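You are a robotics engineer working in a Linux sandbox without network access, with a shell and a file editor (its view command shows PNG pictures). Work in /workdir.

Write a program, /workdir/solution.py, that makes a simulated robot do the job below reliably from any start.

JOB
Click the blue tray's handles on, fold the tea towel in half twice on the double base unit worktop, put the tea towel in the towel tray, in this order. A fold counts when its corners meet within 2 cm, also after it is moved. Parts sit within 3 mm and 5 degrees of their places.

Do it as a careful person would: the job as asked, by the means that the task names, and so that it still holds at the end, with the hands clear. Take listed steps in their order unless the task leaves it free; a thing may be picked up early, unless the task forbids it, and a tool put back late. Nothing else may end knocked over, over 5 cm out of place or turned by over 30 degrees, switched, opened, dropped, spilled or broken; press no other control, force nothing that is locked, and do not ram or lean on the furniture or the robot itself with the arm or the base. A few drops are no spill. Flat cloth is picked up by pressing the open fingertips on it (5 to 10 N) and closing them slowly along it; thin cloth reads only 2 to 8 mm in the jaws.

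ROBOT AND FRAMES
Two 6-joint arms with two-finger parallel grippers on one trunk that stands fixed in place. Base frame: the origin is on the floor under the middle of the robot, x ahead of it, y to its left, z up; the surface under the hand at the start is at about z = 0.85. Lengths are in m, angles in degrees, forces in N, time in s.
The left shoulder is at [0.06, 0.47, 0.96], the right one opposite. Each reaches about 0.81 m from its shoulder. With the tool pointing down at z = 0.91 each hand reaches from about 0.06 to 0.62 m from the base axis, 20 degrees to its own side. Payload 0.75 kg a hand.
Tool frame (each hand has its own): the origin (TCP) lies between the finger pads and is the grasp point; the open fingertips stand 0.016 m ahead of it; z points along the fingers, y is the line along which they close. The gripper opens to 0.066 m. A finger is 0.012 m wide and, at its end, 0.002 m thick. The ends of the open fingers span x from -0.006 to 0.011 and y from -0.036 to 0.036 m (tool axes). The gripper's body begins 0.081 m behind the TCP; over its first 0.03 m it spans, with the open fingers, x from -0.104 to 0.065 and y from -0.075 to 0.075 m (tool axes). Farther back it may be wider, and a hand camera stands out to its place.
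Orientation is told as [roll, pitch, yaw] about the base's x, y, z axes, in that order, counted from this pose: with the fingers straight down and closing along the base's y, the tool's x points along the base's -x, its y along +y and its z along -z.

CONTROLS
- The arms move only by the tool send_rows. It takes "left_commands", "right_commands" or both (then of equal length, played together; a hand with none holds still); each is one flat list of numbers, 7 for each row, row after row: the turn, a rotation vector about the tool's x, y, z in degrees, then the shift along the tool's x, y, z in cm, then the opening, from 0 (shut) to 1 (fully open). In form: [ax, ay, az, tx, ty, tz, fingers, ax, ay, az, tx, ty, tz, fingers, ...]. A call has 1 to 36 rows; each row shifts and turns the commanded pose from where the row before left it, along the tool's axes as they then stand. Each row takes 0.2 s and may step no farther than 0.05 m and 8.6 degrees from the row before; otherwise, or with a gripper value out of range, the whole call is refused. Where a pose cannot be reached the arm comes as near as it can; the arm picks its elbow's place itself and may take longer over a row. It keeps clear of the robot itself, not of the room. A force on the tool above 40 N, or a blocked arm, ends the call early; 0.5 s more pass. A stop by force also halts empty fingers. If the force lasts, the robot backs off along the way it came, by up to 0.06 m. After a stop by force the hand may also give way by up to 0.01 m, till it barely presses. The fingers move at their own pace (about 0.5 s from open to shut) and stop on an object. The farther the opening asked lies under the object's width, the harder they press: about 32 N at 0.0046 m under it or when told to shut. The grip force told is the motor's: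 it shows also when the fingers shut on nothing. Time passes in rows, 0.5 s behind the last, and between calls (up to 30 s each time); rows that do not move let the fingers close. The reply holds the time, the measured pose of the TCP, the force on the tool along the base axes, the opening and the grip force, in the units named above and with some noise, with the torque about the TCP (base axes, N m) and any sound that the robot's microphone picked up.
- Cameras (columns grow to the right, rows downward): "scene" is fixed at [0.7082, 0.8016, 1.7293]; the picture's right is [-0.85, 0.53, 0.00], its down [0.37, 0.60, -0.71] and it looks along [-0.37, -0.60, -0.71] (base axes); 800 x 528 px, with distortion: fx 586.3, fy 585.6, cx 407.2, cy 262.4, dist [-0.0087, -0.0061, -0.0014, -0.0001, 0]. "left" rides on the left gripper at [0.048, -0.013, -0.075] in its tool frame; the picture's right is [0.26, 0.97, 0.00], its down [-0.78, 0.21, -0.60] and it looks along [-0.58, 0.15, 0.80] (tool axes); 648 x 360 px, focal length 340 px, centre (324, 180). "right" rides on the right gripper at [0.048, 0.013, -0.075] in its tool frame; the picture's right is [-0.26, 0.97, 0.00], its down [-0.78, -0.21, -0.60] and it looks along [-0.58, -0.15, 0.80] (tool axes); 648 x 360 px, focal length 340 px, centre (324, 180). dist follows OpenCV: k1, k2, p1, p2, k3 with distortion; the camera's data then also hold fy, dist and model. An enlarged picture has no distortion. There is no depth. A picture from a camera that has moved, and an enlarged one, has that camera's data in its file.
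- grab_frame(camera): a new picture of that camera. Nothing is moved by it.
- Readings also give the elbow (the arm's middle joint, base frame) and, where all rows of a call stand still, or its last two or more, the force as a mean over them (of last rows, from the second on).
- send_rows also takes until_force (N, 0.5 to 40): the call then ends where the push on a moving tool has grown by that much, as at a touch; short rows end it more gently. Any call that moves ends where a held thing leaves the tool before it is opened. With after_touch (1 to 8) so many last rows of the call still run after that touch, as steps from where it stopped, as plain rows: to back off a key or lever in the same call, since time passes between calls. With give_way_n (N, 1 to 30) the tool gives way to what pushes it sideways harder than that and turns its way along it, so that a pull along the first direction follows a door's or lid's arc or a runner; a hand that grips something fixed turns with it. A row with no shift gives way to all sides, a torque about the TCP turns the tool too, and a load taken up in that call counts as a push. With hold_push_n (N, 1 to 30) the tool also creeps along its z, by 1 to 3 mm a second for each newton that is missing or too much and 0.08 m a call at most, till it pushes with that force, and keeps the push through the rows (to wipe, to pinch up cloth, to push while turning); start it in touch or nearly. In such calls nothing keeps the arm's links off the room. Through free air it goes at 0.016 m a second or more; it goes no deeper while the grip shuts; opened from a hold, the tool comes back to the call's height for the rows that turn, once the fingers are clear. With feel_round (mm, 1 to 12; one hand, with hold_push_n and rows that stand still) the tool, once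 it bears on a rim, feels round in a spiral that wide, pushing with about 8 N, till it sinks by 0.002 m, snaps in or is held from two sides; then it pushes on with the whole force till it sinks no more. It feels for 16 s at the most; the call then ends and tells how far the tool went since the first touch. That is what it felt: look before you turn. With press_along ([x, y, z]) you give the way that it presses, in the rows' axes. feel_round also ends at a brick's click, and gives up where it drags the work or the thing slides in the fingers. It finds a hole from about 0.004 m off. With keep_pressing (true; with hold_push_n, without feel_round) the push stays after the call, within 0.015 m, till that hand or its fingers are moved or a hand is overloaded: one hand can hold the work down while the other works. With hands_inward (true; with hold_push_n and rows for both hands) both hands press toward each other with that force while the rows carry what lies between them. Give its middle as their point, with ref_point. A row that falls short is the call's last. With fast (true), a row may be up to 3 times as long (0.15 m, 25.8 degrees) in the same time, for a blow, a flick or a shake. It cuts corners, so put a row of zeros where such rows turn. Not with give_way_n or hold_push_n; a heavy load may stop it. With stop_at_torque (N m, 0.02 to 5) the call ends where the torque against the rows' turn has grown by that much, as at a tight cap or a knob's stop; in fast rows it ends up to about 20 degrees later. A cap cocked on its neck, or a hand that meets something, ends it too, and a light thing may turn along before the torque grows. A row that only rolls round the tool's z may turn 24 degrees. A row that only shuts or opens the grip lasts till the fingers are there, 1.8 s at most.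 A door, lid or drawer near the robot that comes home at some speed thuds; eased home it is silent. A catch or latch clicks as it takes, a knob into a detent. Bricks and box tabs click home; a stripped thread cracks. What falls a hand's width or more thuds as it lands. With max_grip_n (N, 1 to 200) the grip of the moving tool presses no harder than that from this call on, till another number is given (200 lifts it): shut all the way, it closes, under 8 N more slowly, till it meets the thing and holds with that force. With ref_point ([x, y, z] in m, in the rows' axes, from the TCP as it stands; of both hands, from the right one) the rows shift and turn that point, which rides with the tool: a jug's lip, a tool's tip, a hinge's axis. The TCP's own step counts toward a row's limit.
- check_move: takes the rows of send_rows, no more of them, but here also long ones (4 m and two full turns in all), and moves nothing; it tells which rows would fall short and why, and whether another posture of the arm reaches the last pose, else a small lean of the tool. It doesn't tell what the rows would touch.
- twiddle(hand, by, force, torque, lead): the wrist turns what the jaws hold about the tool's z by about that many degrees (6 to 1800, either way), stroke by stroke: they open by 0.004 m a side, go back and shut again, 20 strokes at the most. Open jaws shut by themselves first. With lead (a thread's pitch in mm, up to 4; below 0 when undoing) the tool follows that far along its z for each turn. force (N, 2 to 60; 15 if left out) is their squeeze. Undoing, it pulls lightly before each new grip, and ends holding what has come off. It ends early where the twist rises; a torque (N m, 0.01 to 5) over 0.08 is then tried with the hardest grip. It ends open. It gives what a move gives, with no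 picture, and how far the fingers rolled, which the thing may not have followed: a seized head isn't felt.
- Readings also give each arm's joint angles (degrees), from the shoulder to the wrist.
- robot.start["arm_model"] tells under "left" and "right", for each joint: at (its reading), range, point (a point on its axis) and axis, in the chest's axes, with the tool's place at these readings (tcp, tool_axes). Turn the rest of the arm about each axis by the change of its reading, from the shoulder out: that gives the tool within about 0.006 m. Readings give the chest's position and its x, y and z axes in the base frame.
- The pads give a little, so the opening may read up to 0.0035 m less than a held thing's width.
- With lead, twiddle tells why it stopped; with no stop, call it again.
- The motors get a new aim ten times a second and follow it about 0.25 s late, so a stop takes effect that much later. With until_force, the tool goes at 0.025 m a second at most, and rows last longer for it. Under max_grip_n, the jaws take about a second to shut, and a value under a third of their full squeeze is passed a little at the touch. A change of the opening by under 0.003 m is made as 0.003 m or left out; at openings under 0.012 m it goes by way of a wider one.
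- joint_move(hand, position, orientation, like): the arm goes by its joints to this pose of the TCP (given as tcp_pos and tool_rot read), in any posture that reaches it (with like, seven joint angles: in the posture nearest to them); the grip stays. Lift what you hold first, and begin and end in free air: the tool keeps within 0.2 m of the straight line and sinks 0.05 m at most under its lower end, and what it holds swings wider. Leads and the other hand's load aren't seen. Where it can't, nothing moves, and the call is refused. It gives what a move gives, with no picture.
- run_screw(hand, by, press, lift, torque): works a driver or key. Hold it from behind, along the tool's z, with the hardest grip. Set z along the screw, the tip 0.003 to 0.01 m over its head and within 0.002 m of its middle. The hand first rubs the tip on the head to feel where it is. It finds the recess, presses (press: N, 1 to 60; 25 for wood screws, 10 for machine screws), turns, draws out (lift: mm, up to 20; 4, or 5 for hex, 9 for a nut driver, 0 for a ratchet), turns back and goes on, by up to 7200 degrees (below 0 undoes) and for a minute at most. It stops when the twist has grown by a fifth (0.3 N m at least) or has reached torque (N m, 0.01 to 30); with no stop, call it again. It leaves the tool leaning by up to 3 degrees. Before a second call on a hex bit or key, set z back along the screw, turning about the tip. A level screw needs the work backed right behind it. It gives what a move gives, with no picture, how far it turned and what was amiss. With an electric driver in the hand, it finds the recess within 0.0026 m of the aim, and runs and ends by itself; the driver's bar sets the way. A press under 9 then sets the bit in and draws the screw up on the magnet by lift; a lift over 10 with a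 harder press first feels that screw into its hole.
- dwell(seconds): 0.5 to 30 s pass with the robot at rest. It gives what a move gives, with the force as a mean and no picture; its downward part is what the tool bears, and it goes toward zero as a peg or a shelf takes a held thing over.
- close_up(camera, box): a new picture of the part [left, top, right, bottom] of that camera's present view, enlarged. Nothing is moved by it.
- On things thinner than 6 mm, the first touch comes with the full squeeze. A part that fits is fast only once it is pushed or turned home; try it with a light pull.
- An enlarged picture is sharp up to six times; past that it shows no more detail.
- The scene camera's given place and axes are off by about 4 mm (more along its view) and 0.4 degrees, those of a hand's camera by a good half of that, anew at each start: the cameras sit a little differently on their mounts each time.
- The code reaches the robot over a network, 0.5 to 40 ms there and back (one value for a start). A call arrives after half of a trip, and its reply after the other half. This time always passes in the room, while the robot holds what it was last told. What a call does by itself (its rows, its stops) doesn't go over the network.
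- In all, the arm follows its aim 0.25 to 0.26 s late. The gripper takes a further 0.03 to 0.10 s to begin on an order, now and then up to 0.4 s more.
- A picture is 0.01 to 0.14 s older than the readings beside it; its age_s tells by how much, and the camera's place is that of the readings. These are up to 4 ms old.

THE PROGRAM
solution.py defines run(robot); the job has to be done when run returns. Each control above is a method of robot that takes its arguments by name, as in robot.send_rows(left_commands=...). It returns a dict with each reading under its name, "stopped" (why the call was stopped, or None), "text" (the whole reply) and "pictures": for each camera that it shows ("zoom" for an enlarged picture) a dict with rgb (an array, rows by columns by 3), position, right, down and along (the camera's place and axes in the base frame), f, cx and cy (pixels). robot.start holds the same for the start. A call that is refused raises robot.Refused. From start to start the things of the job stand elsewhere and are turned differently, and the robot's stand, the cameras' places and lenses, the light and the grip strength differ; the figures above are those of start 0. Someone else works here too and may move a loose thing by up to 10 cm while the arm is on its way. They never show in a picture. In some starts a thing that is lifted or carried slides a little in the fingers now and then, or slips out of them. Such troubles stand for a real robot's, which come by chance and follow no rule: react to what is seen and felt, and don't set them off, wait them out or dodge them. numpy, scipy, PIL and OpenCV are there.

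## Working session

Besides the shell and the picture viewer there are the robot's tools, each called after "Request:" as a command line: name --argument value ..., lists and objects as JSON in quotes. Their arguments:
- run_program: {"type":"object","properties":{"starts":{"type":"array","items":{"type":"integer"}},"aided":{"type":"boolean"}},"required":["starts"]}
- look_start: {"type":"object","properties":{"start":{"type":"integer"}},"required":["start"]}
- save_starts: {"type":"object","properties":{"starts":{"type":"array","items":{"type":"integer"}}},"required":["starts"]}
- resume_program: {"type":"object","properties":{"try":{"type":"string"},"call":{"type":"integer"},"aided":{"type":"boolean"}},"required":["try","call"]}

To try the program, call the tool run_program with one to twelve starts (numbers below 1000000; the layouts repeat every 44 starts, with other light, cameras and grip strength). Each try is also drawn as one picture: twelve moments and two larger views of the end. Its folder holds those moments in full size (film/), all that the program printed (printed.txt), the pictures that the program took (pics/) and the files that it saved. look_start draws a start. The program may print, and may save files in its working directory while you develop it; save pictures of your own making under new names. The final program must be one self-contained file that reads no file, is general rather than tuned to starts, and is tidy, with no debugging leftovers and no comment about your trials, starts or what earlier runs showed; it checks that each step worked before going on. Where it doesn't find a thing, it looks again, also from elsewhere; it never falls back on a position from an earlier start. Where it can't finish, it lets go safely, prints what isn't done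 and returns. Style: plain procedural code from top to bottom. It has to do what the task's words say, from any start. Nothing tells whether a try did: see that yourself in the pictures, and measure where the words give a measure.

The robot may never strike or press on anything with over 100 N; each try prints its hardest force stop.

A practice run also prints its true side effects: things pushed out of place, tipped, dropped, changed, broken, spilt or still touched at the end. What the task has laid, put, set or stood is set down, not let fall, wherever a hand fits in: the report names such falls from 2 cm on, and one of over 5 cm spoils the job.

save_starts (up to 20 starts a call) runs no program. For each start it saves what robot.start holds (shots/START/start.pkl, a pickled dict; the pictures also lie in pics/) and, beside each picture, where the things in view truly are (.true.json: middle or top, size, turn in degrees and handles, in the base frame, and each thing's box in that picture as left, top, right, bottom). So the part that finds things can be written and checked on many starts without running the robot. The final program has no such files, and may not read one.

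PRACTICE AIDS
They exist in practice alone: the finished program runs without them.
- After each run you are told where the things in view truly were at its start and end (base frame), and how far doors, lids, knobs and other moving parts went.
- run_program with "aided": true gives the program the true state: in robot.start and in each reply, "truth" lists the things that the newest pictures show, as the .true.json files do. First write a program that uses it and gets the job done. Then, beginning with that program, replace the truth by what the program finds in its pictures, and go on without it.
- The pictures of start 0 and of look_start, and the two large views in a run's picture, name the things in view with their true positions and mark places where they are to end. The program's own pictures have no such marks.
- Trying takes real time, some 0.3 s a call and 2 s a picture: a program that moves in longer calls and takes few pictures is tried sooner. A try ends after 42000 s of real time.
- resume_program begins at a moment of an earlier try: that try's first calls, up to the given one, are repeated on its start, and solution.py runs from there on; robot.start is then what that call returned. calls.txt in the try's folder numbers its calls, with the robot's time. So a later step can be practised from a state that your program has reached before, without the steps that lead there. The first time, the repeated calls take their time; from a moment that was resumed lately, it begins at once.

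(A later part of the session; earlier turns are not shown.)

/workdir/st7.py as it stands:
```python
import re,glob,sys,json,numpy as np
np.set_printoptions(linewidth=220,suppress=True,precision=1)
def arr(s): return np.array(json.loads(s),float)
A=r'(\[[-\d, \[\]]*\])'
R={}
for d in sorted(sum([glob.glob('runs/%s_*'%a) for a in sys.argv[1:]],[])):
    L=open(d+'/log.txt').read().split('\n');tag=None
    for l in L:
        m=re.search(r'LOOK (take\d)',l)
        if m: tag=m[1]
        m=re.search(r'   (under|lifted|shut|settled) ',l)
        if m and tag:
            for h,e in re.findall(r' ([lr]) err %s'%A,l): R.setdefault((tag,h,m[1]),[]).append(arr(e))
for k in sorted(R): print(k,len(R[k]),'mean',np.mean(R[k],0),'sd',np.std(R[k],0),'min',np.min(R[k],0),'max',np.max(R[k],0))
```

Request:
run_program --starts '[3000,3002,3006,3008,2090,2091,2095,2100,2103,2108,2111,2113]' --aided true

```text
start 3000: the program ran to its end; ended at 302 s after 194 calls; force stops 0; side effects: none; picture: runs/046_start3000/film.png
truly, at the start (base frame, m): towel tray middle [0.384, -0.27, 0.876], turned -99.0 degrees; tray handle middle [0.383, -0.214, 0.877], turned -103.0 degrees; tray handle middle [0.368, -0.303, 0.877], turned -95.0 degrees; tea towel middle [0.45, 0.088, 0.851], its own corners [[0.278, 0.273, 0.855], [0.303, -0.09, 0.854], [0.603, -0.086, 0.852], [0.579, 0.277, 0.851]], 100% lying open; double base unit worktop top [0.598, 0.235, 0.85], turned -90.0 degrees; cloth tray top [0.384, -0.27, 0.854], turned -99.0 degrees; kettle switch middle [0.6, -0.319, 0.888], turned to 0.0 degrees (shut 0.0, open 14.0); mug middle [0.59, -0.49, 0.897], turned -120.0 degrees; kettle lid middle [0.709, -0.303, 1.065], turned to -0.0 degrees (shut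 0.0, open 82.0); electric kettle middle [0.699, -0.33, 0.964], turned -110.0 degrees; kettle base middle [0.71, -0.3, 0.861], turned -110.0 degrees; tumbler middle [0.62, -0.65, 0.896], turned -90.0 degrees
truly, at the end (base frame, m): towel tray middle [0.383, -0.272, 0.876], turned -99.0 degrees; tray handle middle [0.403, -0.145, 0.913], turned -99.0 degrees; tray handle middle [0.363, -0.398, 0.913], turned -99.0 degrees; tea towel middle [0.372, -0.27, 0.862], its own corners [[0.463, -0.2, 0.855], [0.456, -0.202, 0.861], [0.466, -0.2, 0.863], [0.457, -0.213, 0.855]], 26% lying open; double base unit worktop top [0.598, 0.235, 0.85], turned -90.0 degrees; cloth tray top [0.383, -0.272, 0.854], turned -99.0 degrees; steel mixing bowl middle [0.43, 0.44, 0.912], turned -90.0 degrees
truly, parts that move: kettle switch turns from 0 (shut) to 14 (open) degrees: 0 at the start, 0 to 0 on the way, 0 at the end; kettle lid turns from 0 (shut) to 82 (open) degrees: -0 at the start, -0 to -0 on the way, -0 at the end; food waste caddy lid turns from 0 (shut) to 108 (open) degrees: -0 at the start, -0 to -0 on the way, -0 at the end; food waste caddy handle turns from -94 (shut) to 94 (open) degrees: -94 at the start, -94 to -94 on the way, -94 at the end; right double base unit door turns from 0 (shut) to 108 (open) degrees: 0 at the start, 0 to 0 on the way, 0 at the end; left double base unit door turns from 0 (shut) to 108 (open) degrees: 0 at the start, 0 to 0 on the way, 0 at the end; top drawer slides from 0 (shut) to 565 (open) mm: 0 at the start, 0 to 0 on the way, 0 at the end; second drawer slides from 0 (shut) to 565 (open) mm: 0 at the start, 0 to 0 on the way, 0 at the end

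start 3002: the program ran to its end; ended at 294 s after 191 calls; force stops 0; side effects: none; picture: runs/046_start3002/film.png
truly, at the start (base frame, m): towel tray middle [0.419, -0.266, 0.876], turned -91.0 degrees; tray handle middle [0.41, -0.211, 0.877], turned -95.0 degrees; tray handle middle [0.409, -0.301, 0.877], turned -87.0 degrees; tea towel middle [0.472, 0.096, 0.851], its own corners [[0.312, 0.291, 0.855], [0.314, -0.072, 0.854], [0.614, -0.087, 0.852], [0.612, 0.277, 0.851]], 100% lying open; double base unit worktop top [0.598, 0.235, 0.85], turned -90.0 degrees; cloth tray top [0.419, -0.266, 0.854], turned -91.0 degrees; kettle switch middle [0.6, -0.319, 0.888], turned to 0.0 degrees (shut 0.0, open 14.0); mug middle [0.59, -0.49, 0.897], turned -120.0 degrees; kettle lid middle [0.709, -0.303, 1.065], turned to -0.0 degrees (shut 0.0, open 82.0); electric kettle middle [0.699, -0.33, 0.964], turned -110.0 degrees; kettle base middle [0.71, -0.3, 0.861], turned -110.0 degrees; tumbler middle [0.62, -0.65, 0.896], turned -90.0 degrees
truly, at the end (base frame, m): towel tray middle [0.42, -0.266, 0.876], turned -91.0 degrees; tray handle middle [0.421, -0.138, 0.913], turned -91.0 degrees; tray handle middle [0.418, -0.394, 0.913], turned -90.0 degrees; tea towel middle [0.42, -0.268, 0.859], its own corners [[0.498, -0.174, 0.855], [0.495, -0.193, 0.86], [0.502, -0.185, 0.864], [0.493, -0.185, 0.855]], 28% lying open; double base unit worktop top [0.598, 0.235, 0.85], turned -90.0 degrees; cloth tray top [0.42, -0.266, 0.854], turned -91.0 degrees; steel mixing bowl middle [0.43, 0.44, 0.912], turned -90.0 degrees
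truly, parts that move: kettle switch turns from 0 (shut) to 14 (open) degrees: 0 at the start, 0 to 0 on the way, 0 at the end; kettle lid turns from 0 (shut) to 82 (open) degrees: -0 at the start, -0 to -0 on the way, -0 at the end; food waste caddy lid turns from 0 (shut) to 108 (open) degrees: -0 at the start, -0 to -0 on the way, -0 at the end; food waste caddy handle turns from -94 (shut) to 94 (open) degrees: -94 at the start, -94 to -94 on the way, -94 at the end; left double base unit door turns from 0 (shut) to 108 (open) degrees: 0 at the start, 0 to 0 on the way, 0 at the end; right double base unit door turns from 0 (shut) to 108 (open) degrees: 0 at the start, 0 to 0 on the way, 0 at the end; top drawer slides from 0 (shut) to 565 (open) mm: 0 at the start, 0 to 0 on the way, 0 at the end; second drawer slides from 0 (shut) to 565 (open) mm: 0 at the start, 0 to 0 on the way, 0 at the end

start 3006: the program ran to its end; ended at 298 s after 187 calls; force stops 0; side effects: none; picture: runs/046_start3006/film.png
truly, at the start (base frame, m): towel tray middle [0.42, -0.204, 0.876], turned 93.0 degrees; tray handle middle [0.432, -0.259, 0.877], turned 89.0 degrees; tray handle middle [0.428, -0.169, 0.877], turned 97.0 degrees; tea towel middle [0.45, 0.138, 0.851], its own corners [[0.278, 0.323, 0.855], [0.303, -0.04, 0.854], [0.603, -0.036, 0.852], [0.579, 0.327, 0.851]], 100% lying open; double base unit worktop top [0.598, 0.285, 0.85], turned -90.0 degrees; cloth tray top [0.42, -0.204, 0.854], turned 93.0 degrees; kettle switch middle [0.6, -0.269, 0.888], turned to 0.0 degrees (shut 0.0, open 14.0); kettle lid middle [0.709, -0.254, 1.065], turned to -0.0 degrees (shut 0.0, open 82.0); mug middle [0.59, -0.44, 0.897], turned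 -120.0 degrees; electric kettle middle [0.699, -0.28, 0.964], turned -110.0 degrees
truly, at the end (base frame, m): towel tray middle [0.419, -0.205, 0.876], turned 93.0 degrees; tray handle middle [0.425, -0.333, 0.913], turned 93.0 degrees; tray handle middle [0.413, -0.077, 0.913], turned 93.0 degrees; tea towel middle [0.421, -0.206, 0.859], its own corners [[0.491, -0.108, 0.855], [0.486, -0.121, 0.86], [0.492, -0.112, 0.866], [0.489, -0.121, 0.855]], 28% lying open; double base unit worktop top [0.598, 0.285, 0.85], turned -90.0 degrees; cloth tray top [0.419, -0.205, 0.854], turned 93.0 degrees; steel mixing bowl middle [0.43, 0.49, 0.912], turned -90.0 degrees
truly, parts that move: kettle switch turns from 0 (shut) to 14 (open) degrees: 0 at the start, 0 to 0 on the way, 0 at the end; kettle lid turns from 0 (shut) to 82 (open) degrees: -0 at the start, -0 to -0 on the way, -0 at the end; right double base unit door turns from 0 (shut) to 108 (open) degrees: 0 at the start, 0 to 0 on the way, 0 at the end; food waste caddy lid turns from 0 (shut) to 108 (open) degrees: -0 at the start, -0 to -0 on the way, -0 at the end; food waste caddy handle turns from -94 (shut) to 94 (open) degrees: -94 at the start, -94 to -94 on the way, -94 at the end; left double base unit door turns from 0 (shut) to 108 (open) degrees: 0 at the start, 0 to 0 on the way, 0 at the end; top drawer slides from 0 (shut) to 565 (open) mm: 0 at the start, 0 to 0 on the way, 0 at the end; second drawer slides from 0 (shut) to 565 (open) mm: 0 at the start, 0 to 0 on the way, 0 at the end

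start 3008: the program ran to its end; ended at 279 s after 182 calls; force stops 0; side effects: none; picture: runs/046_start3008/film.png
truly, at the start (base frame, m): towel tray middle [0.389, -0.317, 0.876], turned 98.0 degrees; tray handle middle [0.407, -0.37, 0.877], turned 94.0 degrees; tray handle middle [0.394, -0.28, 0.877], turned 102.0 degrees; tea towel middle [0.431, 0.144, 0.851], its own corners [[0.268, 0.337, 0.855], [0.275, -0.026, 0.854], [0.576, -0.037, 0.852], [0.569, 0.327, 0.851]], 100% lying open; double base unit worktop top [0.598, 0.285, 0.85], turned -90.0 degrees; cloth tray top [0.389, -0.317, 0.854], turned 98.0 degrees; kettle switch middle [0.6, -0.269, 0.888], turned to 0.0 degrees (shut 0.0, open 14.0); mug middle [0.59, -0.44, 0.897], turned -120.0 degrees; kettle lid middle [0.709, -0.254, 1.065], turned to -0.0 degrees (shut 0.0, open 82.0); electric kettle middle [0.699, -0.28, 0.964], turned -110.0 degrees; kettle base middle [0.71, -0.25, 0.861], turned -110.0 degrees
truly, at the end (base frame, m): towel tray middle [0.389, -0.314, 0.876], turned 98.0 degrees; tray handle middle [0.407, -0.441, 0.913], turned 98.0 degrees; tray handle middle [0.371, -0.188, 0.913], turned 98.0 degrees; tea towel middle [0.389, -0.317, 0.86], its own corners [[0.458, -0.216, 0.855], [0.446, -0.228, 0.861], [0.455, -0.223, 0.866], [0.453, -0.226, 0.855]], 28% lying open; double base unit worktop top [0.598, 0.285, 0.85], turned -90.0 degrees; cloth tray top [0.389, -0.314, 0.854], turned 98.0 degrees; steel mixing bowl middle [0.43, 0.49, 0.912], turned -90.0 degrees
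truly, parts that move: kettle switch turns from 0 (shut) to 14 (open) degrees: 0 at the start, 0 to 0 on the way, 0 at the end; kettle lid turns from 0 (shut) to 82 (open) degrees: -0 at the start, -0 to -0 on the way, -0 at the end; right double base unit door turns from 0 (shut) to 108 (open) degrees: 0 at the start, 0 to 0 on the way, 0 at the end; food waste caddy lid turns from 0 (shut) to 108 (open) degrees: -0 at the start, -0 to -0 on the way, -0 at the end; food waste caddy handle turns from -94 (shut) to 94 (open) degrees: -94 at the start, -94 to -94 on the way, -94 at the end; left double base unit door turns from 0 (shut) to 108 (open) degrees: 0 at the start, 0 to 0 on the way, 0 at the end; top drawer slides from 0 (shut) to 565 (open) mm: 0 at the start, 0 to 0 on the way, 0 at the end; second drawer slides from 0 (shut) to 565 (open) mm: 0 at the start, 0 to 0 on the way, 0 at the end

start 2090: the program ran to its end; ended at 279 s after 180 calls; force stops 0; side effects: none; picture: runs/046_start2090/film.png
truly, at the start (base frame, m): towel tray middle [0.398, -0.34, 0.876], turned -90.0 degrees; tray handle middle [0.389, -0.285, 0.877], turned -94.0 degrees; tray handle middle [0.388, -0.375, 0.877], turned -86.0 degrees; tea towel middle [0.472, 0.093, 0.851], its own corners [[0.313, 0.289, 0.855], [0.313, -0.074, 0.854], [0.613, -0.09, 0.852], [0.613, 0.273, 0.851]], 100% lying open; double base unit worktop top [0.598, 0.235, 0.85], turned -90.0 degrees; cloth tray top [0.398, -0.34, 0.854], turned -90.0 degrees; kettle switch middle [0.6, -0.319, 0.888], turned to 0.0 degrees (shut 0.0, open 14.0); mug middle [0.59, -0.49, 0.897], turned -120.0 degrees; kettle lid middle [0.709, -0.303, 1.065], turned to -0.0 degrees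 (shut 0.0, open 82.0); electric kettle middle [0.699, -0.33, 0.964], turned -110.0 degrees; kettle base middle [0.71, -0.3, 0.861], turned -110.0 degrees; tumbler middle [0.62, -0.65, 0.896], turned -90.0 degrees
truly, at the end (base frame, m): towel tray middle [0.399, -0.34, 0.876], turned -90.0 degrees; tray handle middle [0.399, -0.212, 0.913], turned -90.0 degrees; tray handle middle [0.399, -0.468, 0.913], turned -90.0 degrees; tea towel middle [0.399, -0.35, 0.861], its own corners [[0.472, -0.254, 0.855], [0.466, -0.261, 0.861], [0.474, -0.254, 0.864], [0.467, -0.269, 0.855]], 27% lying open; double base unit worktop top [0.598, 0.235, 0.85], turned -90.0 degrees; cloth tray top [0.399, -0.34, 0.854], turned -90.0 degrees; steel mixing bowl middle [0.43, 0.44, 0.912], turned -90.0 degrees; tumbler middle [0.62, -0.65, 0.896], turned -90.0 degrees
truly, parts that move: kettle switch turns from 0 (shut) to 14 (open) degrees: 0 at the start, 0 to 0 on the way, 0 at the end; kettle lid turns from 0 (shut) to 82 (open) degrees: -0 at the start, -0 to -0 on the way, -0 at the end; food waste caddy lid turns from 0 (shut) to 108 (open) degrees: -0 at the start, -0 to -0 on the way, -0 at the end; right double base unit door turns from 0 (shut) to 108 (open) degrees: 0 at the start, 0 to 0 on the way, 0 at the end; food waste caddy handle turns from -94 (shut) to 94 (open) degrees: -94 at the start, -94 to -94 on the way, -94 at the end; left double base unit door turns from 0 (shut) to 108 (open) degrees: 0 at the start, 0 to 0 on the way, 0 at the end; top drawer slides from 0 (shut) to 565 (open) mm: 0 at the start, 0 to 0 on the way, 0 at the end; second drawer slides from 0 (shut) to 565 (open) mm: 0 at the start, 0 to 0 on the way, 0 at the end

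start 2091: the program ran to its end; ended at 318 s after 192 calls; force stops 0; side effects: none; picture: runs/046_start2091/film.png
truly, at the start (base frame, m): towel tray middle [0.369, -0.27, 0.876], turned 172.0 degrees; tray handle middle [0.425, -0.267, 0.877], turned 168.0 degrees; tray handle middle [0.335, -0.255, 0.877], turned 176.0 degrees; tea towel middle [0.457, 0.105, 0.851], its own corners [[0.28, 0.286, 0.855], [0.315, -0.076, 0.854], [0.615, -0.064, 0.852], [0.581, 0.297, 0.851]], 100% lying open; double base unit worktop top [0.598, 0.235, 0.85], turned -90.0 degrees; cloth tray top [0.369, -0.27, 0.854], turned 172.0 degrees; kettle switch middle [0.6, -0.319, 0.888], turned to 0.0 degrees (shut 0.0, open 14.0); mug middle [0.59, -0.49, 0.897], turned -120.0 degrees; kettle lid middle [0.709, -0.303, 1.065], turned to -0.0 degrees (shut 0.0, open 82.0); electric kettle middle [0.699, -0.33, 0.964], turned -110.0 degrees; steel mixing bowl middle [0.43, 0.44, 0.912], turned -90.0 degrees
truly, at the end (base frame, m): towel tray middle [0.369, -0.27, 0.876], turned 172.0 degrees; tray handle middle [0.496, -0.287, 0.913], turned 172.0 degrees; tray handle middle [0.242, -0.253, 0.913], turned 173.0 degrees; tea towel middle [0.369, -0.27, 0.859], its own corners [[0.286, -0.184, 0.855], [0.296, -0.191, 0.859], [0.29, -0.179, 0.862], [0.299, -0.185, 0.855]], 29% lying open; double base unit worktop top [0.598, 0.235, 0.85], turned -90.0 degrees; cloth tray top [0.369, -0.27, 0.854], turned 172.0 degrees; steel mixing bowl middle [0.43, 0.44, 0.912], turned -90.0 degrees
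truly, parts that move: kettle switch turns from 0 (shut) to 14 (open) degrees: 0 at the start, 0 to 0 on the way, 0 at the end; kettle lid turns from 0 (shut) to 82 (open) degrees: -0 at the start, -0 to -0 on the way, -0 at the end; food waste caddy lid turns from 0 (shut) to 108 (open) degrees: -0 at the start, -0 to -0 on the way, -0 at the end; right double base unit door turns from 0 (shut) to 108 (open) degrees: 0 at the start, 0 to 0 on the way, 0 at the end; food waste caddy handle turns from -94 (shut) to 94 (open) degrees: -94 at the start, -94 to -94 on the way, -94 at the end; left double base unit door turns from 0 (shut) to 108 (open) degrees: 0 at the start, 0 to 0 on the way, 0 at the end; top drawer slides from 0 (shut) to 565 (open) mm: 0 at the start, 0 to 0 on the way, 0 at the end; second drawer slides from 0 (shut) to 565 (open) mm: 0 at the start, 0 to 0 on the way, 0 at the end

start 2095: the program ran to its end; ended at 278 s after 188 calls; force stops 0; side effects: none; picture: runs/046_start2095/film.png
truly, at the start (base frame, m): towel tray middle [0.437, -0.371, 0.876], turned -84.0 degrees; tray handle middle [0.421, -0.317, 0.877], turned -88.0 degrees; tray handle middle [0.431, -0.407, 0.877], turned -80.0 degrees; tea towel middle [0.48, 0.042, 0.851], its own corners [[0.299, 0.218, 0.855], [0.342, -0.142, 0.854], [0.642, -0.124, 0.852], [0.6, 0.237, 0.851]], 100% lying open; double base unit worktop top [0.648, 0.185, 0.85], turned -90.0 degrees; cloth tray top [0.437, -0.371, 0.854], turned -84.0 degrees; kettle switch middle [0.65, -0.369, 0.888], turned to 0.0 degrees (shut 0.0, open 14.0); mug middle [0.64, -0.54, 0.897], turned -120.0 degrees; kettle lid middle [0.759, -0.353, 1.065], turned to -0.0 degrees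 (shut 0.0, open 82.0); steel mixing bowl middle [0.48, 0.39, 0.912], turned -90.0 degrees
truly, at the end (base frame, m): towel tray middle [0.437, -0.372, 0.876], turned -84.0 degrees; tray handle middle [0.423, -0.245, 0.913], turned -84.0 degrees; tray handle middle [0.451, -0.499, 0.913], turned -83.0 degrees; tea towel middle [0.438, -0.373, 0.86], its own corners [[0.505, -0.27, 0.855], [0.501, -0.286, 0.86], [0.506, -0.276, 0.865], [0.503, -0.284, 0.855]], 28% lying open; double base unit worktop top [0.648, 0.185, 0.85], turned -90.0 degrees; cloth tray top [0.437, -0.372, 0.854], turned -84.0 degrees; steel mixing bowl middle [0.48, 0.39, 0.912], turned -90.0 degrees
truly, parts that move: kettle switch turns from 0 (shut) to 14 (open) degrees: 0 at the start, 0 to 0 on the way, 0 at the end; kettle lid turns from 0 (shut) to 82 (open) degrees: -0 at the start, -0 to -0 on the way, -0 at the end; food waste caddy lid turns from 0 (shut) to 108 (open) degrees: -0 at the start, -0 to -0 on the way, -0 at the end; food waste caddy handle turns from -94 (shut) to 94 (open) degrees: -94 at the start, -94 to -94 on the way, -94 at the end; right double base unit door turns from 0 (shut) to 108 (open) degrees: 0 at the start, 0 to 0 on the way, 0 at the end; top drawer slides from 0 (shut) to 565 (open) mm: 0 at the start, 0 to 0 on the way, 0 at the end; second drawer slides from 0 (shut) to 565 (open) mm: 0 at the start, 0 to 0 on the way, 0 at the end; third drawer slides from 0 (shut) to 565 (open) mm: 0 at the start, 0 to 0 on the way, 0 at the end

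start 2100: the program ran to its end; ended at 309 s after 200 calls; force stops 0; side effects: none; picture: runs/046_start2100/film.png
truly, at the start (base frame, m): towel tray middle [0.471, -0.364, 0.876], turned -89.0 degrees; tray handle middle [0.46, -0.309, 0.877], turned -93.0 degrees; tray handle middle [0.462, -0.399, 0.877], turned -85.0 degrees; tea towel middle [0.52, -0.016, 0.851], its own corners [[0.352, 0.172, 0.855], [0.369, -0.191, 0.854], [0.67, -0.193, 0.852], [0.653, 0.17, 0.851]], 100% lying open; double base unit worktop top [0.648, 0.135, 0.85], turned -90.0 degrees; cloth tray top [0.471, -0.364, 0.854], turned -89.0 degrees; steel mixing bowl middle [0.48, 0.34, 0.912], turned -90.0 degrees
truly, at the end (base frame, m): towel tray middle [0.472, -0.365, 0.876], turned -89.0 degrees; tray handle middle [0.47, -0.237, 0.913], turned -89.0 degrees; tray handle middle [0.474, -0.493, 0.913], turned -89.0 degrees; tea towel middle [0.477, -0.363, 0.859], its own corners [[0.557, -0.273, 0.855], [0.549, -0.282, 0.86], [0.554, -0.273, 0.865], [0.551, -0.285, 0.855]], 28% lying open; cloth tray top [0.472, -0.365, 0.854], turned -89.0 degrees; steel mixing bowl middle [0.48, 0.34, 0.912], turned -90.0 degrees
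truly, parts that move: kettle switch turns from 0 (shut) to 14 (open) degrees: 0 at the start, 0 to 0 on the way, 0 at the end; food waste caddy lid turns from 0 (shut) to 108 (open) degrees: -0 at the start, -0 to -0 on the way, -0 at the end; right double base unit door turns from 0 (shut) to 108 (open) degrees: 0 at the start, 0 to 0 on the way, 0 at the end; kettle lid turns from 0 (shut) to 82 (open) degrees: -0 at the start, -0 to -0 on the way, -0 at the end; food waste caddy handle turns from -94 (shut) to 94 (open) degrees: -94 at the start, -94 to -94 on the way, -94 at the end; left double base unit door turns from 0 (shut) to 108 (open) degrees: 0 at the start, 0 to 0 on the way, 0 at the end; top drawer slides from 0 (shut) to 565 (open) mm: 0 at the start, 0 to 0 on the way, 0 at the end; second drawer slides from 0 (shut) to 565 (open) mm: 0 at the start, 0 to 0 on the way, 0 at the end

start 2103: the program ran to its end; ended at 303 s after 186 calls; force stops 0; side effects: none; picture: runs/046_start2103/film.png
truly, at the start (base frame, m): towel tray middle [0.434, -0.261, 0.876], turned 0.0 degrees; tray handle middle [0.379, -0.271, 0.877], turned -4.0 degrees; tray handle middle [0.469, -0.271, 0.877], turned 4.0 degrees; tea towel middle [0.475, 0.077, 0.851], its own corners [[0.302, 0.261, 0.855], [0.329, -0.102, 0.854], [0.629, -0.095, 0.852], [0.603, 0.267, 0.851]], 100% lying open; double base unit worktop top [0.598, 0.235, 0.85], turned -90.0 degrees; cloth tray top [0.434, -0.261, 0.854], turned 0.0 degrees; kettle switch middle [0.6, -0.319, 0.888], turned to 0.0 degrees (shut 0.0, open 14.0); mug middle [0.59, -0.49, 0.897], turned -120.0 degrees; kettle lid middle [0.709, -0.303, 1.065], turned to -0.0 degrees (shut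 0.0, open 82.0); electric kettle middle [0.699, -0.33, 0.964], turned -110.0 degrees
truly, at the end (base frame, m): towel tray middle [0.437, -0.262, 0.876], turned 0.0 degrees; tray handle middle [0.309, -0.262, 0.913], turned 0.0 degrees; tray handle middle [0.565, -0.262, 0.913], turned 0.0 degrees; tea towel middle [0.441, -0.261, 0.86], its own corners [[0.344, -0.183, 0.855], [0.361, -0.19, 0.86], [0.355, -0.183, 0.865], [0.355, -0.188, 0.855]], 27% lying open; double base unit worktop top [0.598, 0.235, 0.85], turned -90.0 degrees; cloth tray top [0.437, -0.262, 0.854], turned 0.0 degrees; steel mixing bowl middle [0.43, 0.44, 0.912], turned -90.0 degrees
truly, parts that move: kettle switch turns from 0 (shut) to 14 (open) degrees: 0 at the start, 0 to 0 on the way, 0 at the end; kettle lid turns from 0 (shut) to 82 (open) degrees: -0 at the start, -0 to -0 on the way, -0 at the end; food waste caddy lid turns from 0 (shut) to 108 (open) degrees: -0 at the start, -0 to -0 on the way, -0 at the end; food waste caddy handle turns from -94 (shut) to 94 (open) degrees: -94 at the start, -94 to -94 on the way, -94 at the end; right double base unit door turns from 0 (shut) to 108 (open) degrees: 0 at the start, 0 to 0 on the way, 0 at the end; left double base unit door turns from 0 (shut) to 108 (open) degrees: 0 at the start, 0 to 0 on the way, 0 at the end; top drawer slides from 0 (shut) to 565 (open) mm: 0 at the start, 0 to 0 on the way, 0 at the end; second drawer slides from 0 (shut) to 565 (open) mm: 0 at the start, 0 to 0 on the way, 0 at the end

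start 2108: the program ran to its end; ended at 299 s after 196 calls; force stops 0; side effects: none; picture: runs/046_start2108/film.png
truly, at the start (base frame, m): towel tray middle [0.429, -0.411, 0.876], turned -89.0 degrees; tray handle middle [0.418, -0.356, 0.877], turned -93.0 degrees; tray handle middle [0.42, -0.446, 0.877], turned -85.0 degrees; tea towel middle [0.526, 0.0, 0.851], its own corners [[0.362, 0.192, 0.855], [0.371, -0.171, 0.854], [0.672, -0.18, 0.852], [0.662, 0.183, 0.851]], 100% lying open; double base unit worktop top [0.648, 0.135, 0.85], turned -90.0 degrees; cloth tray top [0.429, -0.411, 0.854], turned -89.0 degrees; steel mixing bowl middle [0.48, 0.34, 0.912], turned -90.0 degrees; food waste caddy lid middle [0.779, 0.33, 1.045], turned to -0.0 degrees (shut 0.0, open 108.0); food waste caddy middle [0.78, 0.33, 0.944], turned -90.0 degrees
truly, at the end (base frame, m): towel tray middle [0.429, -0.411, 0.876], turned -89.0 degrees; tray handle middle [0.427, -0.283, 0.913], turned -89.0 degrees; tray handle middle [0.431, -0.539, 0.913], turned -89.0 degrees; tea towel middle [0.436, -0.404, 0.859], its own corners [[0.514, -0.31, 0.855], [0.507, -0.322, 0.859], [0.513, -0.314, 0.864], [0.511, -0.324, 0.855]], 28% lying open; double base unit worktop top [0.648, 0.135, 0.85], turned -90.0 degrees; cloth tray top [0.429, -0.411, 0.854], turned -89.0 degrees; steel mixing bowl middle [0.48, 0.34, 0.912], turned -90.0 degrees
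truly, parts that move: food waste caddy lid turns from 0 (shut) to 108 (open) degrees: -0 at the start, -0 to -0 on the way, -0 at the end; kettle switch turns from 0 (shut) to 14 (open) degrees: 0 at the start, 0 to 0 on the way, 0 at the end; right double base unit door turns from 0 (shut) to 108 (open) degrees: 0 at the start, 0 to 0 on the way, 0 at the end; kettle lid turns from 0 (shut) to 82 (open) degrees: -0 at the start, -0 to -0 on the way, -0 at the end; food waste caddy handle turns from -94 (shut) to 94 (open) degrees: -94 at the start, -94 to -94 on the way, -94 at the end; top drawer slides from 0 (shut) to 565 (open) mm: 0 at the start, 0 to 0 on the way, 0 at the end; left double base unit door turns from 0 (shut) to 108 (open) degrees: 0 at the start, 0 to 0 on the way, 0 at the end; second drawer slides from 0 (shut) to 565 (open) mm: 0 at the start, 0 to 0 on the way, 0 at the end

start 2111: the program ran to its end; ended at 280 s after 182 calls; force stops 0; side effects: none; picture: runs/046_start2111/film.png
truly, at the start (base frame, m): towel tray middle [0.434, -0.355, 0.876], turned -92.0 degrees; tray handle middle [0.426, -0.3, 0.877], turned -96.0 degrees; tray handle middle [0.423, -0.39, 0.877], turned -88.0 degrees; tea towel middle [0.523, 0.054, 0.851], its own corners [[0.344, 0.232, 0.855], [0.383, -0.129, 0.854], [0.683, -0.113, 0.852], [0.644, 0.248, 0.851]], 100% lying open; double base unit worktop top [0.648, 0.185, 0.85], turned -90.0 degrees; cloth tray top [0.434, -0.355, 0.854], turned -92.0 degrees; kettle switch middle [0.65, -0.369, 0.888], turned to 0.0 degrees (shut 0.0, open 14.0); kettle lid middle [0.759, -0.353, 1.065], turned to -0.0 degrees (shut 0.0, open 82.0); mug middle [0.64, -0.54, 0.897],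 turned -120.0 degrees; steel mixing bowl middle [0.48, 0.39, 0.912], turned -90.0 degrees
truly, at the end (base frame, m): towel tray middle [0.433, -0.355, 0.876], turned -92.0 degrees; tray handle middle [0.437, -0.227, 0.913], turned -92.0 degrees; tray handle middle [0.428, -0.483, 0.913], turned -91.0 degrees; tea towel middle [0.435, -0.353, 0.859], its own corners [[0.52, -0.265, 0.855], [0.513, -0.28, 0.86], [0.517, -0.27, 0.865], [0.515, -0.279, 0.855]], 28% lying open; double base unit worktop top [0.648, 0.185, 0.85], turned -90.0 degrees; cloth tray top [0.433, -0.355, 0.854], turned -92.0 degrees; steel mixing bowl middle [0.48, 0.39, 0.912], turned -90.0 degrees
truly, parts that move: kettle switch turns from 0 (shut) to 14 (open) degrees: 0 at the start, 0 to 0 on the way, 0 at the end; kettle lid turns from 0 (shut) to 82 (open) degrees: -0 at the start, -0 to -0 on the way, -0 at the end; food waste caddy lid turns from 0 (shut) to 108 (open) degrees: -0 at the start, -0 to -0 on the way, -0 at the end; right double base unit door turns from 0 (shut) to 108 (open) degrees: 0 at the start, 0 to 0 on the way, 0 at the end; food waste caddy handle turns from -94 (shut) to 94 (open) degrees: -94 at the start, -94 to -94 on the way, -94 at the end; left double base unit door turns from 0 (shut) to 108 (open) degrees: 0 at the start, 0 to 0 on the way, 0 at the end; top drawer slides from 0 (shut) to 565 (open) mm: 0 at the start, 0 to 0 on the way, 0 at the end; second drawer slides from 0 (shut) to 565 (open) mm: 0 at the start, 0 to 0 on the way, 0 at the end

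start 2113: the program ran to its end; ended at 303 s after 197 calls; force stops 0; side effects: none; picture: runs/046_start2113/film.png
truly, at the start (base frame, m): towel tray middle [0.4, -0.301, 0.876], turned -88.0 degrees; tray handle middle [0.388, -0.247, 0.877], turned -92.0 degrees; tray handle middle [0.391, -0.337, 0.877], turned -84.0 degrees; tea towel middle [0.424, 0.088, 0.851], its own corners [[0.252, 0.273, 0.855], [0.277, -0.09, 0.854], [0.577, -0.086, 0.852], [0.553, 0.277, 0.851]], 100% lying open; double base unit worktop top [0.598, 0.235, 0.85], turned -90.0 degrees; cloth tray top [0.4, -0.301, 0.854], turned -88.0 degrees; kettle switch middle [0.6, -0.319, 0.888], turned to 0.0 degrees (shut 0.0, open 14.0); mug middle [0.59, -0.49, 0.897], turned -120.0 degrees; electric kettle middle [0.699, -0.33, 0.964], turned -110.0 degrees; top drawer middle [0.528, -0.425, 0.726], slid to 0.0 (shut 0.0, open 0.565); kettle base middle [0.71, -0.3, 0.861], turned -110.0 degrees; steel mixing bowl middle [0.43, 0.44, 0.912], turned -90.0 degrees
truly, at the end (base frame, m): towel tray middle [0.4, -0.3, 0.876], turned -88.0 degrees; tray handle middle [0.396, -0.172, 0.913], turned -88.0 degrees; tray handle middle [0.404, -0.428, 0.913], turned -88.0 degrees; tea towel middle [0.403, -0.298, 0.861], its own corners [[0.483, -0.207, 0.855], [0.475, -0.218, 0.859], [0.483, -0.21, 0.864], [0.478, -0.221, 0.855]], 27% lying open; double base unit worktop top [0.598, 0.235, 0.85], turned -90.0 degrees; steel mixing bowl middle [0.43, 0.44, 0.912], turned -90.0 degrees
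truly, parts that move: kettle switch turns from 0 (shut) to 14 (open) degrees: 0 at the start, 0 to 0 on the way, 0 at the end; top drawer slides from 0 (shut) to 565 (open) mm: 0 at the start, 0 to 0 on the way, 0 at the end; food waste caddy lid turns from 0 (shut) to 108 (open) degrees: -0 at the start, -0 to -0 on the way, -0 at the end; kettle lid turns from 0 (shut) to 82 (open) degrees: -0 at the start, -0 to -0 on the way, -0 at the end; food waste caddy handle turns from -94 (shut) to 94 (open) degrees: -94 at the start, -94 to -94 on the way, -94 at the end; right double base unit door turns from 0 (shut) to 108 (open) degrees: 0 at the start, 0 to 0 on the way, 0 at the end; second drawer slides from 0 (shut) to 565 (open) mm: 0 at the start, 0 to 0 on the way, 0 at the end; left double base unit door turns from 0 (shut) to 108 (open) degrees: 0 at the start, 0 to 0 on the way, 0 at the end
```

```bash
cd /workdir && python dec.py 046; python st3.py 046; python st7.py 046; python opt2.py 046 | tail -9; grep -h "scene\b" runs/046_*/log.txt | grep -v "vs scene"; grep -h UNDONE runs/046_*/log.txt
```

```text
                  mx    my    ex    ey   m1x   m1y   m2x   m2y    hx    hy   tex   tey   dnx   dny fallx fally   plx   ply   trx   trz  lagx  lagy   yaw  free
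046_start2090    4.0  -6.0   2.0  -2.5   3.0   2.0   4.0   2.0   0.0   1.0  20.2   0.6  -1.5 -11.5  23.5  -5.5   0.0 -17.0   2.5 -16.0   4.0  -2.0 -10.6 357.0
046_start2091    2.0  -3.0   1.0  -2.0   1.0   1.0   3.0  -2.0   1.0   2.0  20.1  -5.3  -2.5 -12.5  24.5  -8.5   0.0 -15.0   2.5 -18.0   8.0  10.0 -11.5 353.0
046_start2095   -3.0  -3.0   1.5  -2.0   1.0   1.0   4.0   0.0  -1.0   2.0  16.8  -1.4  -1.5  -9.0  20.5  -8.0   0.0 -15.0   1.0 -14.5   3.0  -5.0 -10.2 353.0
046_start2100    2.0  -1.0   0.5  -2.5   1.0   1.0   2.0  -1.0  -1.0   1.0  19.1  -3.2  -2.0  -9.5  23.0  -7.5   0.0 -13.0   3.0 -17.5   6.0   1.0 -13.3 354.0
046_start2103   -4.0  -2.0   2.0  -1.5   2.0   1.0   5.0  -2.0   0.0   3.0  15.1  -4.3  -2.5  -9.0  19.5 -11.0   0.0 -15.0   0.0 -17.0   9.0  12.0 -11.6 354.0
046_start2108    0.0   0.0   2.5  -1.5   2.0   1.0   4.0  -1.0   1.0   0.0  17.4  -1.3  -1.5  -7.0  21.5  -7.0   0.0 -12.0  -1.0 -14.5   5.0  -2.0 -10.8 354.0
046_start2111   -1.0   1.0   2.0  -1.0   3.0   1.0   2.0  -4.0   0.0   1.0  15.8   0.7  -2.5  -4.5  20.5  -8.5   0.0 -13.0  -4.0 -13.5   4.0  -3.0 -11.9 354.0
046_start2113    1.0  -2.0   0.5  -2.0  -1.0   0.0   4.0   1.0   0.0   3.0  19.1  -0.4  -1.0  -9.0  23.0  -6.0   0.0 -14.0   0.5 -14.0   5.0  -1.0  -8.3 354.0
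046_start3000    4.0  -2.0   2.0  -1.5   1.0   1.0   2.0  -3.0  -2.0   1.0  14.1   0.6  -3.0 -11.0  19.0  -7.0   0.0 -18.0   3.0 -14.5   5.0   3.0  -9.6 360.0
046_start3002   -5.0  -5.0   1.0  -1.5   3.0   2.0   4.0  -2.0  -1.0   2.0  15.6  -6.3  -3.0  -9.5  20.0 -12.5   0.0 -15.0   1.5 -16.0   5.0   5.0 -13.4 354.0
046_start3006   -1.0  -2.0   0.0  -2.0   4.0   3.0   1.0  -2.0   0.0   0.0  16.4   4.6  -2.0 -11.0  20.0  -3.0   0.0 -18.0   3.5 -16.0   6.0   4.0 -10.6 356.0
046_start3008   -4.0   2.0   2.0  -1.0  -1.0  -1.0   3.0  -1.0  -2.0   1.0  12.3   0.4  -2.5 -11.5  18.5  -3.5   0.0 -15.0   1.5 -15.5   8.0   9.0  -4.7 355.0
mean            -0.4  -1.9   1.4  -1.8   1.6   1.1   3.2  -1.2  -0.4   1.4  16.8  -1.3  -2.1  -9.6  21.1  -7.3   0.0 -15.0   1.2 -15.6   5.7   2.6 -10.5 354.8
sd               3.0   2.2   0.8   0.5   1.5   1.0   1.1   1.6   1.0   1.0   2.4   2.9   0.6   2.1   1.9   2.6   0.0   1.8   2.0   1.4   1.7   5.3   2.2   1.9
corr along      0.70 -0.85 -0.19 -0.75  0.25  0.51  0.07  0.43  0.20  0.07  0.68 -0.07  0.20 -0.44  0.60 -0.06   nan -0.45  0.51 -0.25 -0.32 -0.21 -0.36  0.38
along 1.486666666666667 2.625507358376451
           f: along 0 1 2 | shift along 0 1 2 | shift across 0 1 2 | over | tabs held | tabs hang | sink | w | f e
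046 2090   rt 0  14   9  20 |   1  -3  -4 |   3   5   5 |  20  16  27   8 |  20  17  29   1 |  20  16  28   1 |  -2   1   1 | 0.0032 | 21.7 18.8
046 2091   rt 0  12   2  16 |  -3  -5  -5 |   2   1   2 |  28  22  35  19 |  28  22  37  15 |  29  23  37  16 |  -1  -1   0 | 0.0037 | 17.1 13.7
046 2095   rt 0  13   1  12 |  -0  -3  -4 |   2   3   5 |  30  21  32  18 |  30  21  34  14 |  30  21  34  16 |  -1   0   0 | 0.0036 | 16.4 17.2
046 2100   rt 0  14   4  13 |  -1  -3  -2 |   1   2   2 |  30  25  35  18 |  34  27  39  17 |  34  27  40  17 |   0   0   0 | 0.0032 | 17.7 15.9
046 2103   rt 0  14   1  11 |  -2  -7  -7 |   0  -2  -0 |  32  22  33  20 |  31  22  33  15 |  31  21  33  14 |  -2  -2   0 | 0.0036 | 15.0 19.1
046 2108   rt 0  14   2  12 |  -2  -3  -3 |   3   2   3 |  34  26  36  21 |  34  26  38  18 |  35  26  38  18 |   0  -2   0 | 0.0034 | 16.4 14.5
046 2111   rt 0  15   2  11 |  -1  -4  -4 |   1  -0   1 |  31  24  33  19 |  31  23  34  15 |  30  22  33  15 |   0  -1   1 | 0.0034 | 17.0 17.3
046 2113   rt 0  13   4  14 |   1  -3  -2 |   1   2   2 |  29  22  34  18 |  29  23  36  14 |  30  22  35  14 |   0   0   0 | 0.0034 | 17.5 15.1
046 3000   rt 0  12   6  15 |   0  -0   0 |   1   3   3 |  23  19  28  12 |  20  18  28   6 |  16  14  24   2 |  -1   1   3 | 0.0032 | 18.6 17.7
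046 3002   rt 0  12  -1  12 |  -0  -4  -6 |  -0  -2  -1 |  30  22  35  20 |  29  18  33  14 |  28  17  32  14 |   0   1   6 | 0.0036 | 16.3 19.9
046 3006   rt 0  13   2  13 |  -1  -4  -4 |   1   2   2 |  29  22  33  18 |  27  18  31  10 |  27  18  31  10 |   0   1   3 | 0.0037 | 18.2 14.8
046 3008   rt 0  12  -2   6 |  -1  -4  -2 |  -1   1   2 |  33  24  33  22 |  29  20  31  17 |  27  18  29  16 |  -1  -1   4 | 0.0036 | 17.9 18.0
f mean [[13.234929504475872, 4.284198802820116, 0.16666666666666682], [2.4933760682490482, 1.2795146121715866, 5.583333333333339], [12.80730959898525, 0.02207331817824565, 10.916666666666679]] 
f sd [[1.0, 1.5, 0.4], [2.7, 3.0, 1.1], [3.2, 2.9, 2.1]]
('take1', 'l', 'lifted') 12 mean [-0.6  0.9 -1.8] sd [0.6 1.3 1.2] min [-1. -1. -4.] max [1. 3. 0.]
('take1', 'l', 'shut') 12 mean [ 0.6  0.7 -0.2] sd [0.8 0.9 0.9] min [ 0. -1. -1.] max [2. 2. 2.]
('take1', 'l', 'under') 12 mean [-0.4  1.1 -1. ] sd [1.  2.  1.9] min [-2. -1. -6.] max [1. 6. 1.]
('take1', 'r', 'lifted') 12 mean [-1.2 -0.2 -3.1] sd [0.6 0.7 1.4] min [-2. -1. -6.] max [ 0.  1. -1.]
('take1', 'r', 'shut') 12 mean [ 1.9 -1.3  2.2] sd [0.6 1.3 1.3] min [ 1. -3.  0.] max [3. 1. 4.]
('take1', 'r', 'under') 12 mean [ 0.1 -0.5 -1.1] sd [1.4 0.9 0.9] min [-3. -2. -3.] max [3. 1. 0.]
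('take2', 'l', 'lifted') 12 mean [-0.7 -0.3 -1.9] sd [0.7 1.  1. ] min [-2. -2. -3.] max [1. 2. 0.]
('take2', 'l', 'shut') 12 mean [2.2 0.8 1.5] sd [0.9 1.3 1.5] min [ 1. -2. -2.] max [4. 3. 3.]
('take2', 'l', 'under') 12 mean [-1.1  0.8 -1.2] sd [0.9 0.9 0.8] min [-2. -1. -3.] max [1. 2. 0.]
('take2', 'r', 'lifted') 12 mean [-0.8  0.5 -4.8] sd [0.8 0.9 1. ] min [-3. -1. -6.] max [ 0.  2. -3.]
('take2', 'r', 'shut') 12 mean [ 2.7 -1.2  3.8] sd [0.9 1.5 0.7] min [ 1. -4.  3.] max [4. 2. 5.]
('take2', 'r', 'under') 12 mean [-0.3 -0.5 -0.8] sd [1.6 1.  0.7] min [-3. -2. -2.] max [2. 1. 0.]
('take3', 'r', 'lifted') 12 mean [-0.2 -1.7 -7.6] sd [1.1 1.4 2.8] min [ -1.  -3. -13.] max [ 2.  2. -4.]
('take3', 'r', 'shut') 12 mean [-0.7 -0.2  1.5] sd [0.7 1.1 1.9] min [-2. -2.  0.] max [0. 1. 6.]
('take3', 'r', 'under') 12 mean [ 0.7 -0.9 -0.7] sd [2.  0.9 0.9] min [-4. -2. -2.] max [4. 0. 1.]
{} mean [-0.49 -1.27] along 0.9±2.88 across -1.0±2.89 now fail f 0.096 e 0.077 best [0.73 0.14] fail f 0.107 e 0.063
{'gl': 0.4} mean [-0.55 -1.27] along 0.8±3.07 across -1.1±3.01 now fail f 0.103 e 0.108 best [ 0.68 -0.08] fail f 0.117 e 0.090
{'gl': 0.8} mean [-0.62 -1.26] along 0.8±3.31 across -1.1±3.22 now fail f 0.118 e 0.152 best [ 0.73 -0.12] fail f 0.133 e 0.134
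{'gl': 0.4, 'gf': 0.7} mean [-0.21 -1.33] along 1.1±2.96 across -0.8±2.83 now fail f 0.104 e 0.083 best [ 0.39 -0.12] fail f 0.113 e 0.074
{'gl': 0.4, 'gd': (0, 1)} mean [-0.76 -1.27] along 0.7±2.88 across -1.3±2.82 now fail f 0.091 e 0.092 best [ 1.06 -0.14] fail f 0.105 e 0.064
{'gl': 0.4, 'gd': (0.5, 0.7)} mean [-0.55 -1.32] along 0.9±3.04 across -1.1±3.02 now fail f 0.101 e 0.103 best [ 0.77 -0.02] fail f 0.114 e 0.084
{'gl': 0.4, 'ga': 0.3} mean [-0.44 -0.68] along 0.4±3.27 across -0.7±3.01 now fail f 0.103 e 0.122 best [ 0.61 -0.49] fail f 0.121 e 0.098
{'gl': 0.4, 'ga': 0.9} mean [-0.67 -1.85] along 1.3±2.92 across -1.5±3.05 now fail f 0.106 e 0.097 best [0.76 0.36] fail f 0.115 e 0.085
{'gl': 0.4, 'gd': (1, 1)} mean [-0.34 -1.27] along 0.9±3.29 across -0.9±3.32 now fail f 0.143 e 0.132 best [ 0.14 -0.11] fail f 0.150 e 0.128
3.0 scene 1.0 [-3, 10, 3] [-0.47 -0.06 -0.01]
2.9 scene 1.0 [0, -1, 1] [ 0.07 -0.01  0.03]
2.8 scene 1.0 [-1, -3, 0] [ 0.17 -0.01  0.03]
2.8 scene 0.96 [-2, -12, 1] [ 0.51 -0.   -0.03]
3.1 scene 0.94 [0, 1, 0] [-0.05 -0.02  0.01]
3.0 scene 1.0 [1, -5, -3] [ 0.26 -0.04  0.1 ]
3.2 scene 1.0 [-1, -1, -2] [-0.02 -0.01  0.06]
2.8 scene 1.0 [-1, 1, 0] [-0.   -0.   -0.04]
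2.8 scene 0.94 [-2, 30, 19] [-1.02 -0.22  0.14]
3.0 scene 0.99 [0, -16, 4] [0.8  0.   0.04]
3.6 scene 0.93 [1, 0, 0] [-0.01  0.03  0.02]
3.1 scene 1.0 [2, 1, 0] [-0.04  0.1   0.05]
279.4 UNDONE []
318.4 UNDONE []
278.4 UNDONE []
309.1 UNDONE []
302.8 UNDONE []
299.3 UNDONE []
279.7 UNDONE []
302.6 UNDONE []
302.1 UNDONE []
294.1 UNDONE []
297.7 UNDONE []
278.8 UNDONE []
numpy/lib/_function_base_impl.py:3065: RuntimeWarning: invalid value encountered in divide
  c /= stddev[:, None]
numpy/lib/_function_base_impl.py:3066: RuntimeWarning: invalid value encountered in divide
  c /= stddev[None, :]
```

```bash
cd /workdir && python st1.py 046; cat sp.py; for d in runs/046_*; do echo $d $(grep -c "find " $d/log.txt) $(grep -c SLID $d/log.txt) $(grep -c TURNED $d/log.txt) $(grep -c BROUGHT $d/log.txt) $(grep -c STOP $d/log.txt) $(grep END $d/log.txt | cut -d' ' -f2-); done
```

```text
                  mx    my  taut   trz   trl   fin   f-t    m1   m23  hand  tipz  tabx  tabz    mx    my  taut   trz   trl   fin   f-t    m1   m23  hand  tipz  tabx  tabz
046_start2090      6    10    13     8    21    17     4    -2     0     1     8     1    13    -8    11     9    15    18    18     9     2     3    -1     8     3    14
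046_start2091      1     9    15    10    19    14    -1     0    -1     0     8     0    13   -10    14    12    13    15    17     5     0     6     1     9     0     9
046_start2095      5    12    14     9    19    17     3    -1    -1     2     8     0    13    -6    14    10    14    16    19     9     1     5     0     9     0    10
046_start2100      7    11    13     9    17    17     4    -1     0     0     9    -4    11    -5    13    13    15    17    19     6     0     1     2     8     2    14
046_start2103      6    11    12     7    19    16     4    -2     0     1     8     0    11    -6     8    11    15    16    17     6     2     2     1    18     0    13
046_start2108      6    12    13     8    18    20     7    -1     0    -1     7    -1    10    -6    13    12    16    17    17     5     0     2     0    10     0    13
046_start2111      4    12    11     7    17    13     2    -1    -2    -1     5     0    10    -3    15    10    13    15    18     8     1     3     2    10    -1    10
046_start2113      3    10    13     9    18    16     3    -1    -1    -1     8     1    11    -9    12    10    13    15    18     8     1     5     0     8     2    10
046_start3000      3    10    13    10    21    16     3    -1     0    -1     9     0    12   -10    11    11    13    14    15     4     0     5     0     7    -2    10
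046_start3002      5    10    13     9    19    16     3    -4     0     0    10     1    12    -8    13    13    18    19    18     5     3     0     0     9     0    16
046_start3006      5    12    12     7    18    17     5    -1     0    -1    10     0    12    -7    12    13    15    17    20     7     1     1    -1     6     0    12
046_start3008      7     9    10     6    15    17     7    -1     0    -1     9     1     8    -8    12    11    17    18    16     5     1     0    -3     6    -3    14
mean             4.8  10.7  12.7   8.2  18.4  16.3   3.7  -1.3  -0.4  -0.2   8.2  -0.1  11.3  -7.2  12.3  11.2  14.8  16.4  17.7   6.4   1.0   2.8   0.1   9.0   0.1  12.1
sd               1.7   1.1   1.2   1.2   1.6   1.6   2.1   0.9   0.6   1.0   1.3   1.3   1.4   2.0   1.7   1.3   1.6   1.6   1.3   1.7   0.9   2.0   1.3   3.0   1.6   2.1
corr            1.00  0.28 -0.53 -0.61 -0.36  0.61  0.81 -0.34  0.54  0.18  0.17 -0.30 -0.45  1.00  0.26 -0.02  0.07  0.17  0.46  0.37  0.05 -0.36  0.45  0.33  0.06  0.14
L/R corr 0.5012239121429811
import sys, numpy as np, ast
for line in sys.stdin:
    if not line.strip(): continue
    s, c = line.split(None, 1); c = np.array(ast.literal_eval(c.strip())) * 1000
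    d = np.linalg.norm(c[:, None] - c, axis=2); d2 = np.linalg.norm((c[:, None] - c)[..., :2], axis=2)
    print(s, 'max3d %.1f xy %.1f' % (d.max(), d2.max()), ' '.join('%d%d:%.0f' % (i, j, d[i, j]) for i, j in ((0, 3), (1, 2), (0, 1), (3, 2), (0, 2), (1, 3))))
runs/046_start2090 9 2 1 2 0 END max 19 [[2,6,-4],[-4,-2,2],[4,6,5],[-3,-10,-4]] [84, -71, 9] pale -0.79
runs/046_start2091 11 2 3 2 0 END max 14 [[-7,1,-3],[3,-6,1],[-3,6,4],[6,0,-3]] [86, -75, 8] pale -0.88
runs/046_start2095 10 2 1 3 0 END max 17 [[1,9,-4],[-3,-7,1],[2,3,6],[-1,-5,-4]] [85, -76, 9] pale -0.76
runs/046_start2100 11 2 3 2 0 END max 16 [[4,5,-4],[-4,-4,1],[1,5,6],[-2,-7,-4]] [88, -84, 9] pale -0.96
runs/046_start2103 10 2 2 2 0 END max 19 [[-10,3,-4],[7,-4,1],[1,3,6],[1,-2,-4]] [-85, 76, 9] pale -0.72
runs/046_start2108 10 2 2 2 0 END max 14 [[3,8,-3],[-4,-5,1],[2,4,6],[0,-7,-3]] [92, -82, 8] pale -0.81
runs/046_start2111 9 2 1 2 0 END max 17 [[4,9,-4],[-3,-7,1],[1,4,6],[-1,-6,-4]] [84, -80, 9] pale -0.90
runs/046_start2113 11 2 2 3 0 END max 15 [[3,7,-3],[-5,-4,1],[3,4,6],[-2,-7,-3]] [83, -83, 8] pale -0.79
runs/046_start3000 11 2 2 3 0 END max 18 [[2,4,-3],[-5,2,3],[5,4,5],[-4,-9,-3]] [80, -65, 9] pale -0.71
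runs/046_start3002 10 2 2 2 1 END max 20 [[1,10,-3],[-2,-9,2],[5,-1,6],[-4,-1,-3]] [85, -76, 8] pale -0.93
runs/046_start3006 10 2 2 2 0 END max 15 [[2,7,-4],[-3,-6,1],[3,3,7],[0,-6,-4]] [87, -76, 9] pale -0.74
runs/046_start3008 9 2 1 2 1 END max 18 [[5,7,-4],[-7,-5,2],[2,0,7],[0,-3,-4]] [84, -73, 9] pale -0.77
```

```bash
cd /workdir && grep -B3 -A3 STOP runs/046_start3002/log.txt runs/046_start3008/log.txt | cut -c1-420
```

```text
runs/046_start3002/log.txt-123.8 SLID [17, 18] true [16, 16] z [-4, -9]
runs/046_start3002/log.txt-130.2 LOOK take1 left 0.98 vs scene [-1, 0, -1]
runs/046_start3002/log.txt-130.2 LOOK take1 right 0.89 vs scene [1, 0, 0]
runs/046_start3002/log.txt:132.4    STOP None | left hand out of reach, approached as far as the arm can: row 1 (row 1: the arm would meet the robot's body; short by 0.005 m and 0.0 degrees)
runs/046_start3002/log.txt-133.2    under l err [-1, 6, -6] F [-2, 4, 1] w 0.0660 r err [1, 0, -1] F [-1, -5, 2] w 0.0657 
runs/046_start3002/log.txt-134.9    lifted l err [-1, 2, -1] F [-1, 0, -4] w 0.0660 r err [-1, 0, -4] F [-1, 1, -4] w 0.0657 
runs/046_start3002/log.txt-139.8    shut l err [1, 1, 0] F [0, 1, 0] w 0.0018 r err [2, 0, 2] F [1, -1, 1] w 0.0017 
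--
runs/046_start3008/log.txt-122.4 SLID [13, 16] true [12, 18] z [-2, -3]
runs/046_start3008/log.txt-128.7 LOOK take1 left 0.98 vs scene [-1, 1, -1]
runs/046_start3008/log.txt-128.7 LOOK take1 right 0.92 vs scene [2, -1, -2]
runs/046_start3008/log.txt:131.0    STOP None | left hand out of reach, approached as far as the arm can: row 1 (row 1: the arm would meet the robot's body; short by 0.006 m and 0.0 degrees)
runs/046_start3008/log.txt-131.7    under l err [0, 4, -4] F [-1, 4, 2] w 0.0661 r err [-3, 1, -2] F [-1, -6, 2] w 0.0633 
runs/046_start3008/log.txt-133.5    lifted l err [-1, 0, 0] F [-1, 1, -4] w 0.0661 r err [-2, 0, -6] F [-1, 0, -3] w 0.0633 
runs/046_start3008/log.txt-138.2    shut l err [0, 2, -1] F [0, -2, 1] w 0.0017 r err [3, -3, 4] F [1, 0, 1] w 0.0017 
```

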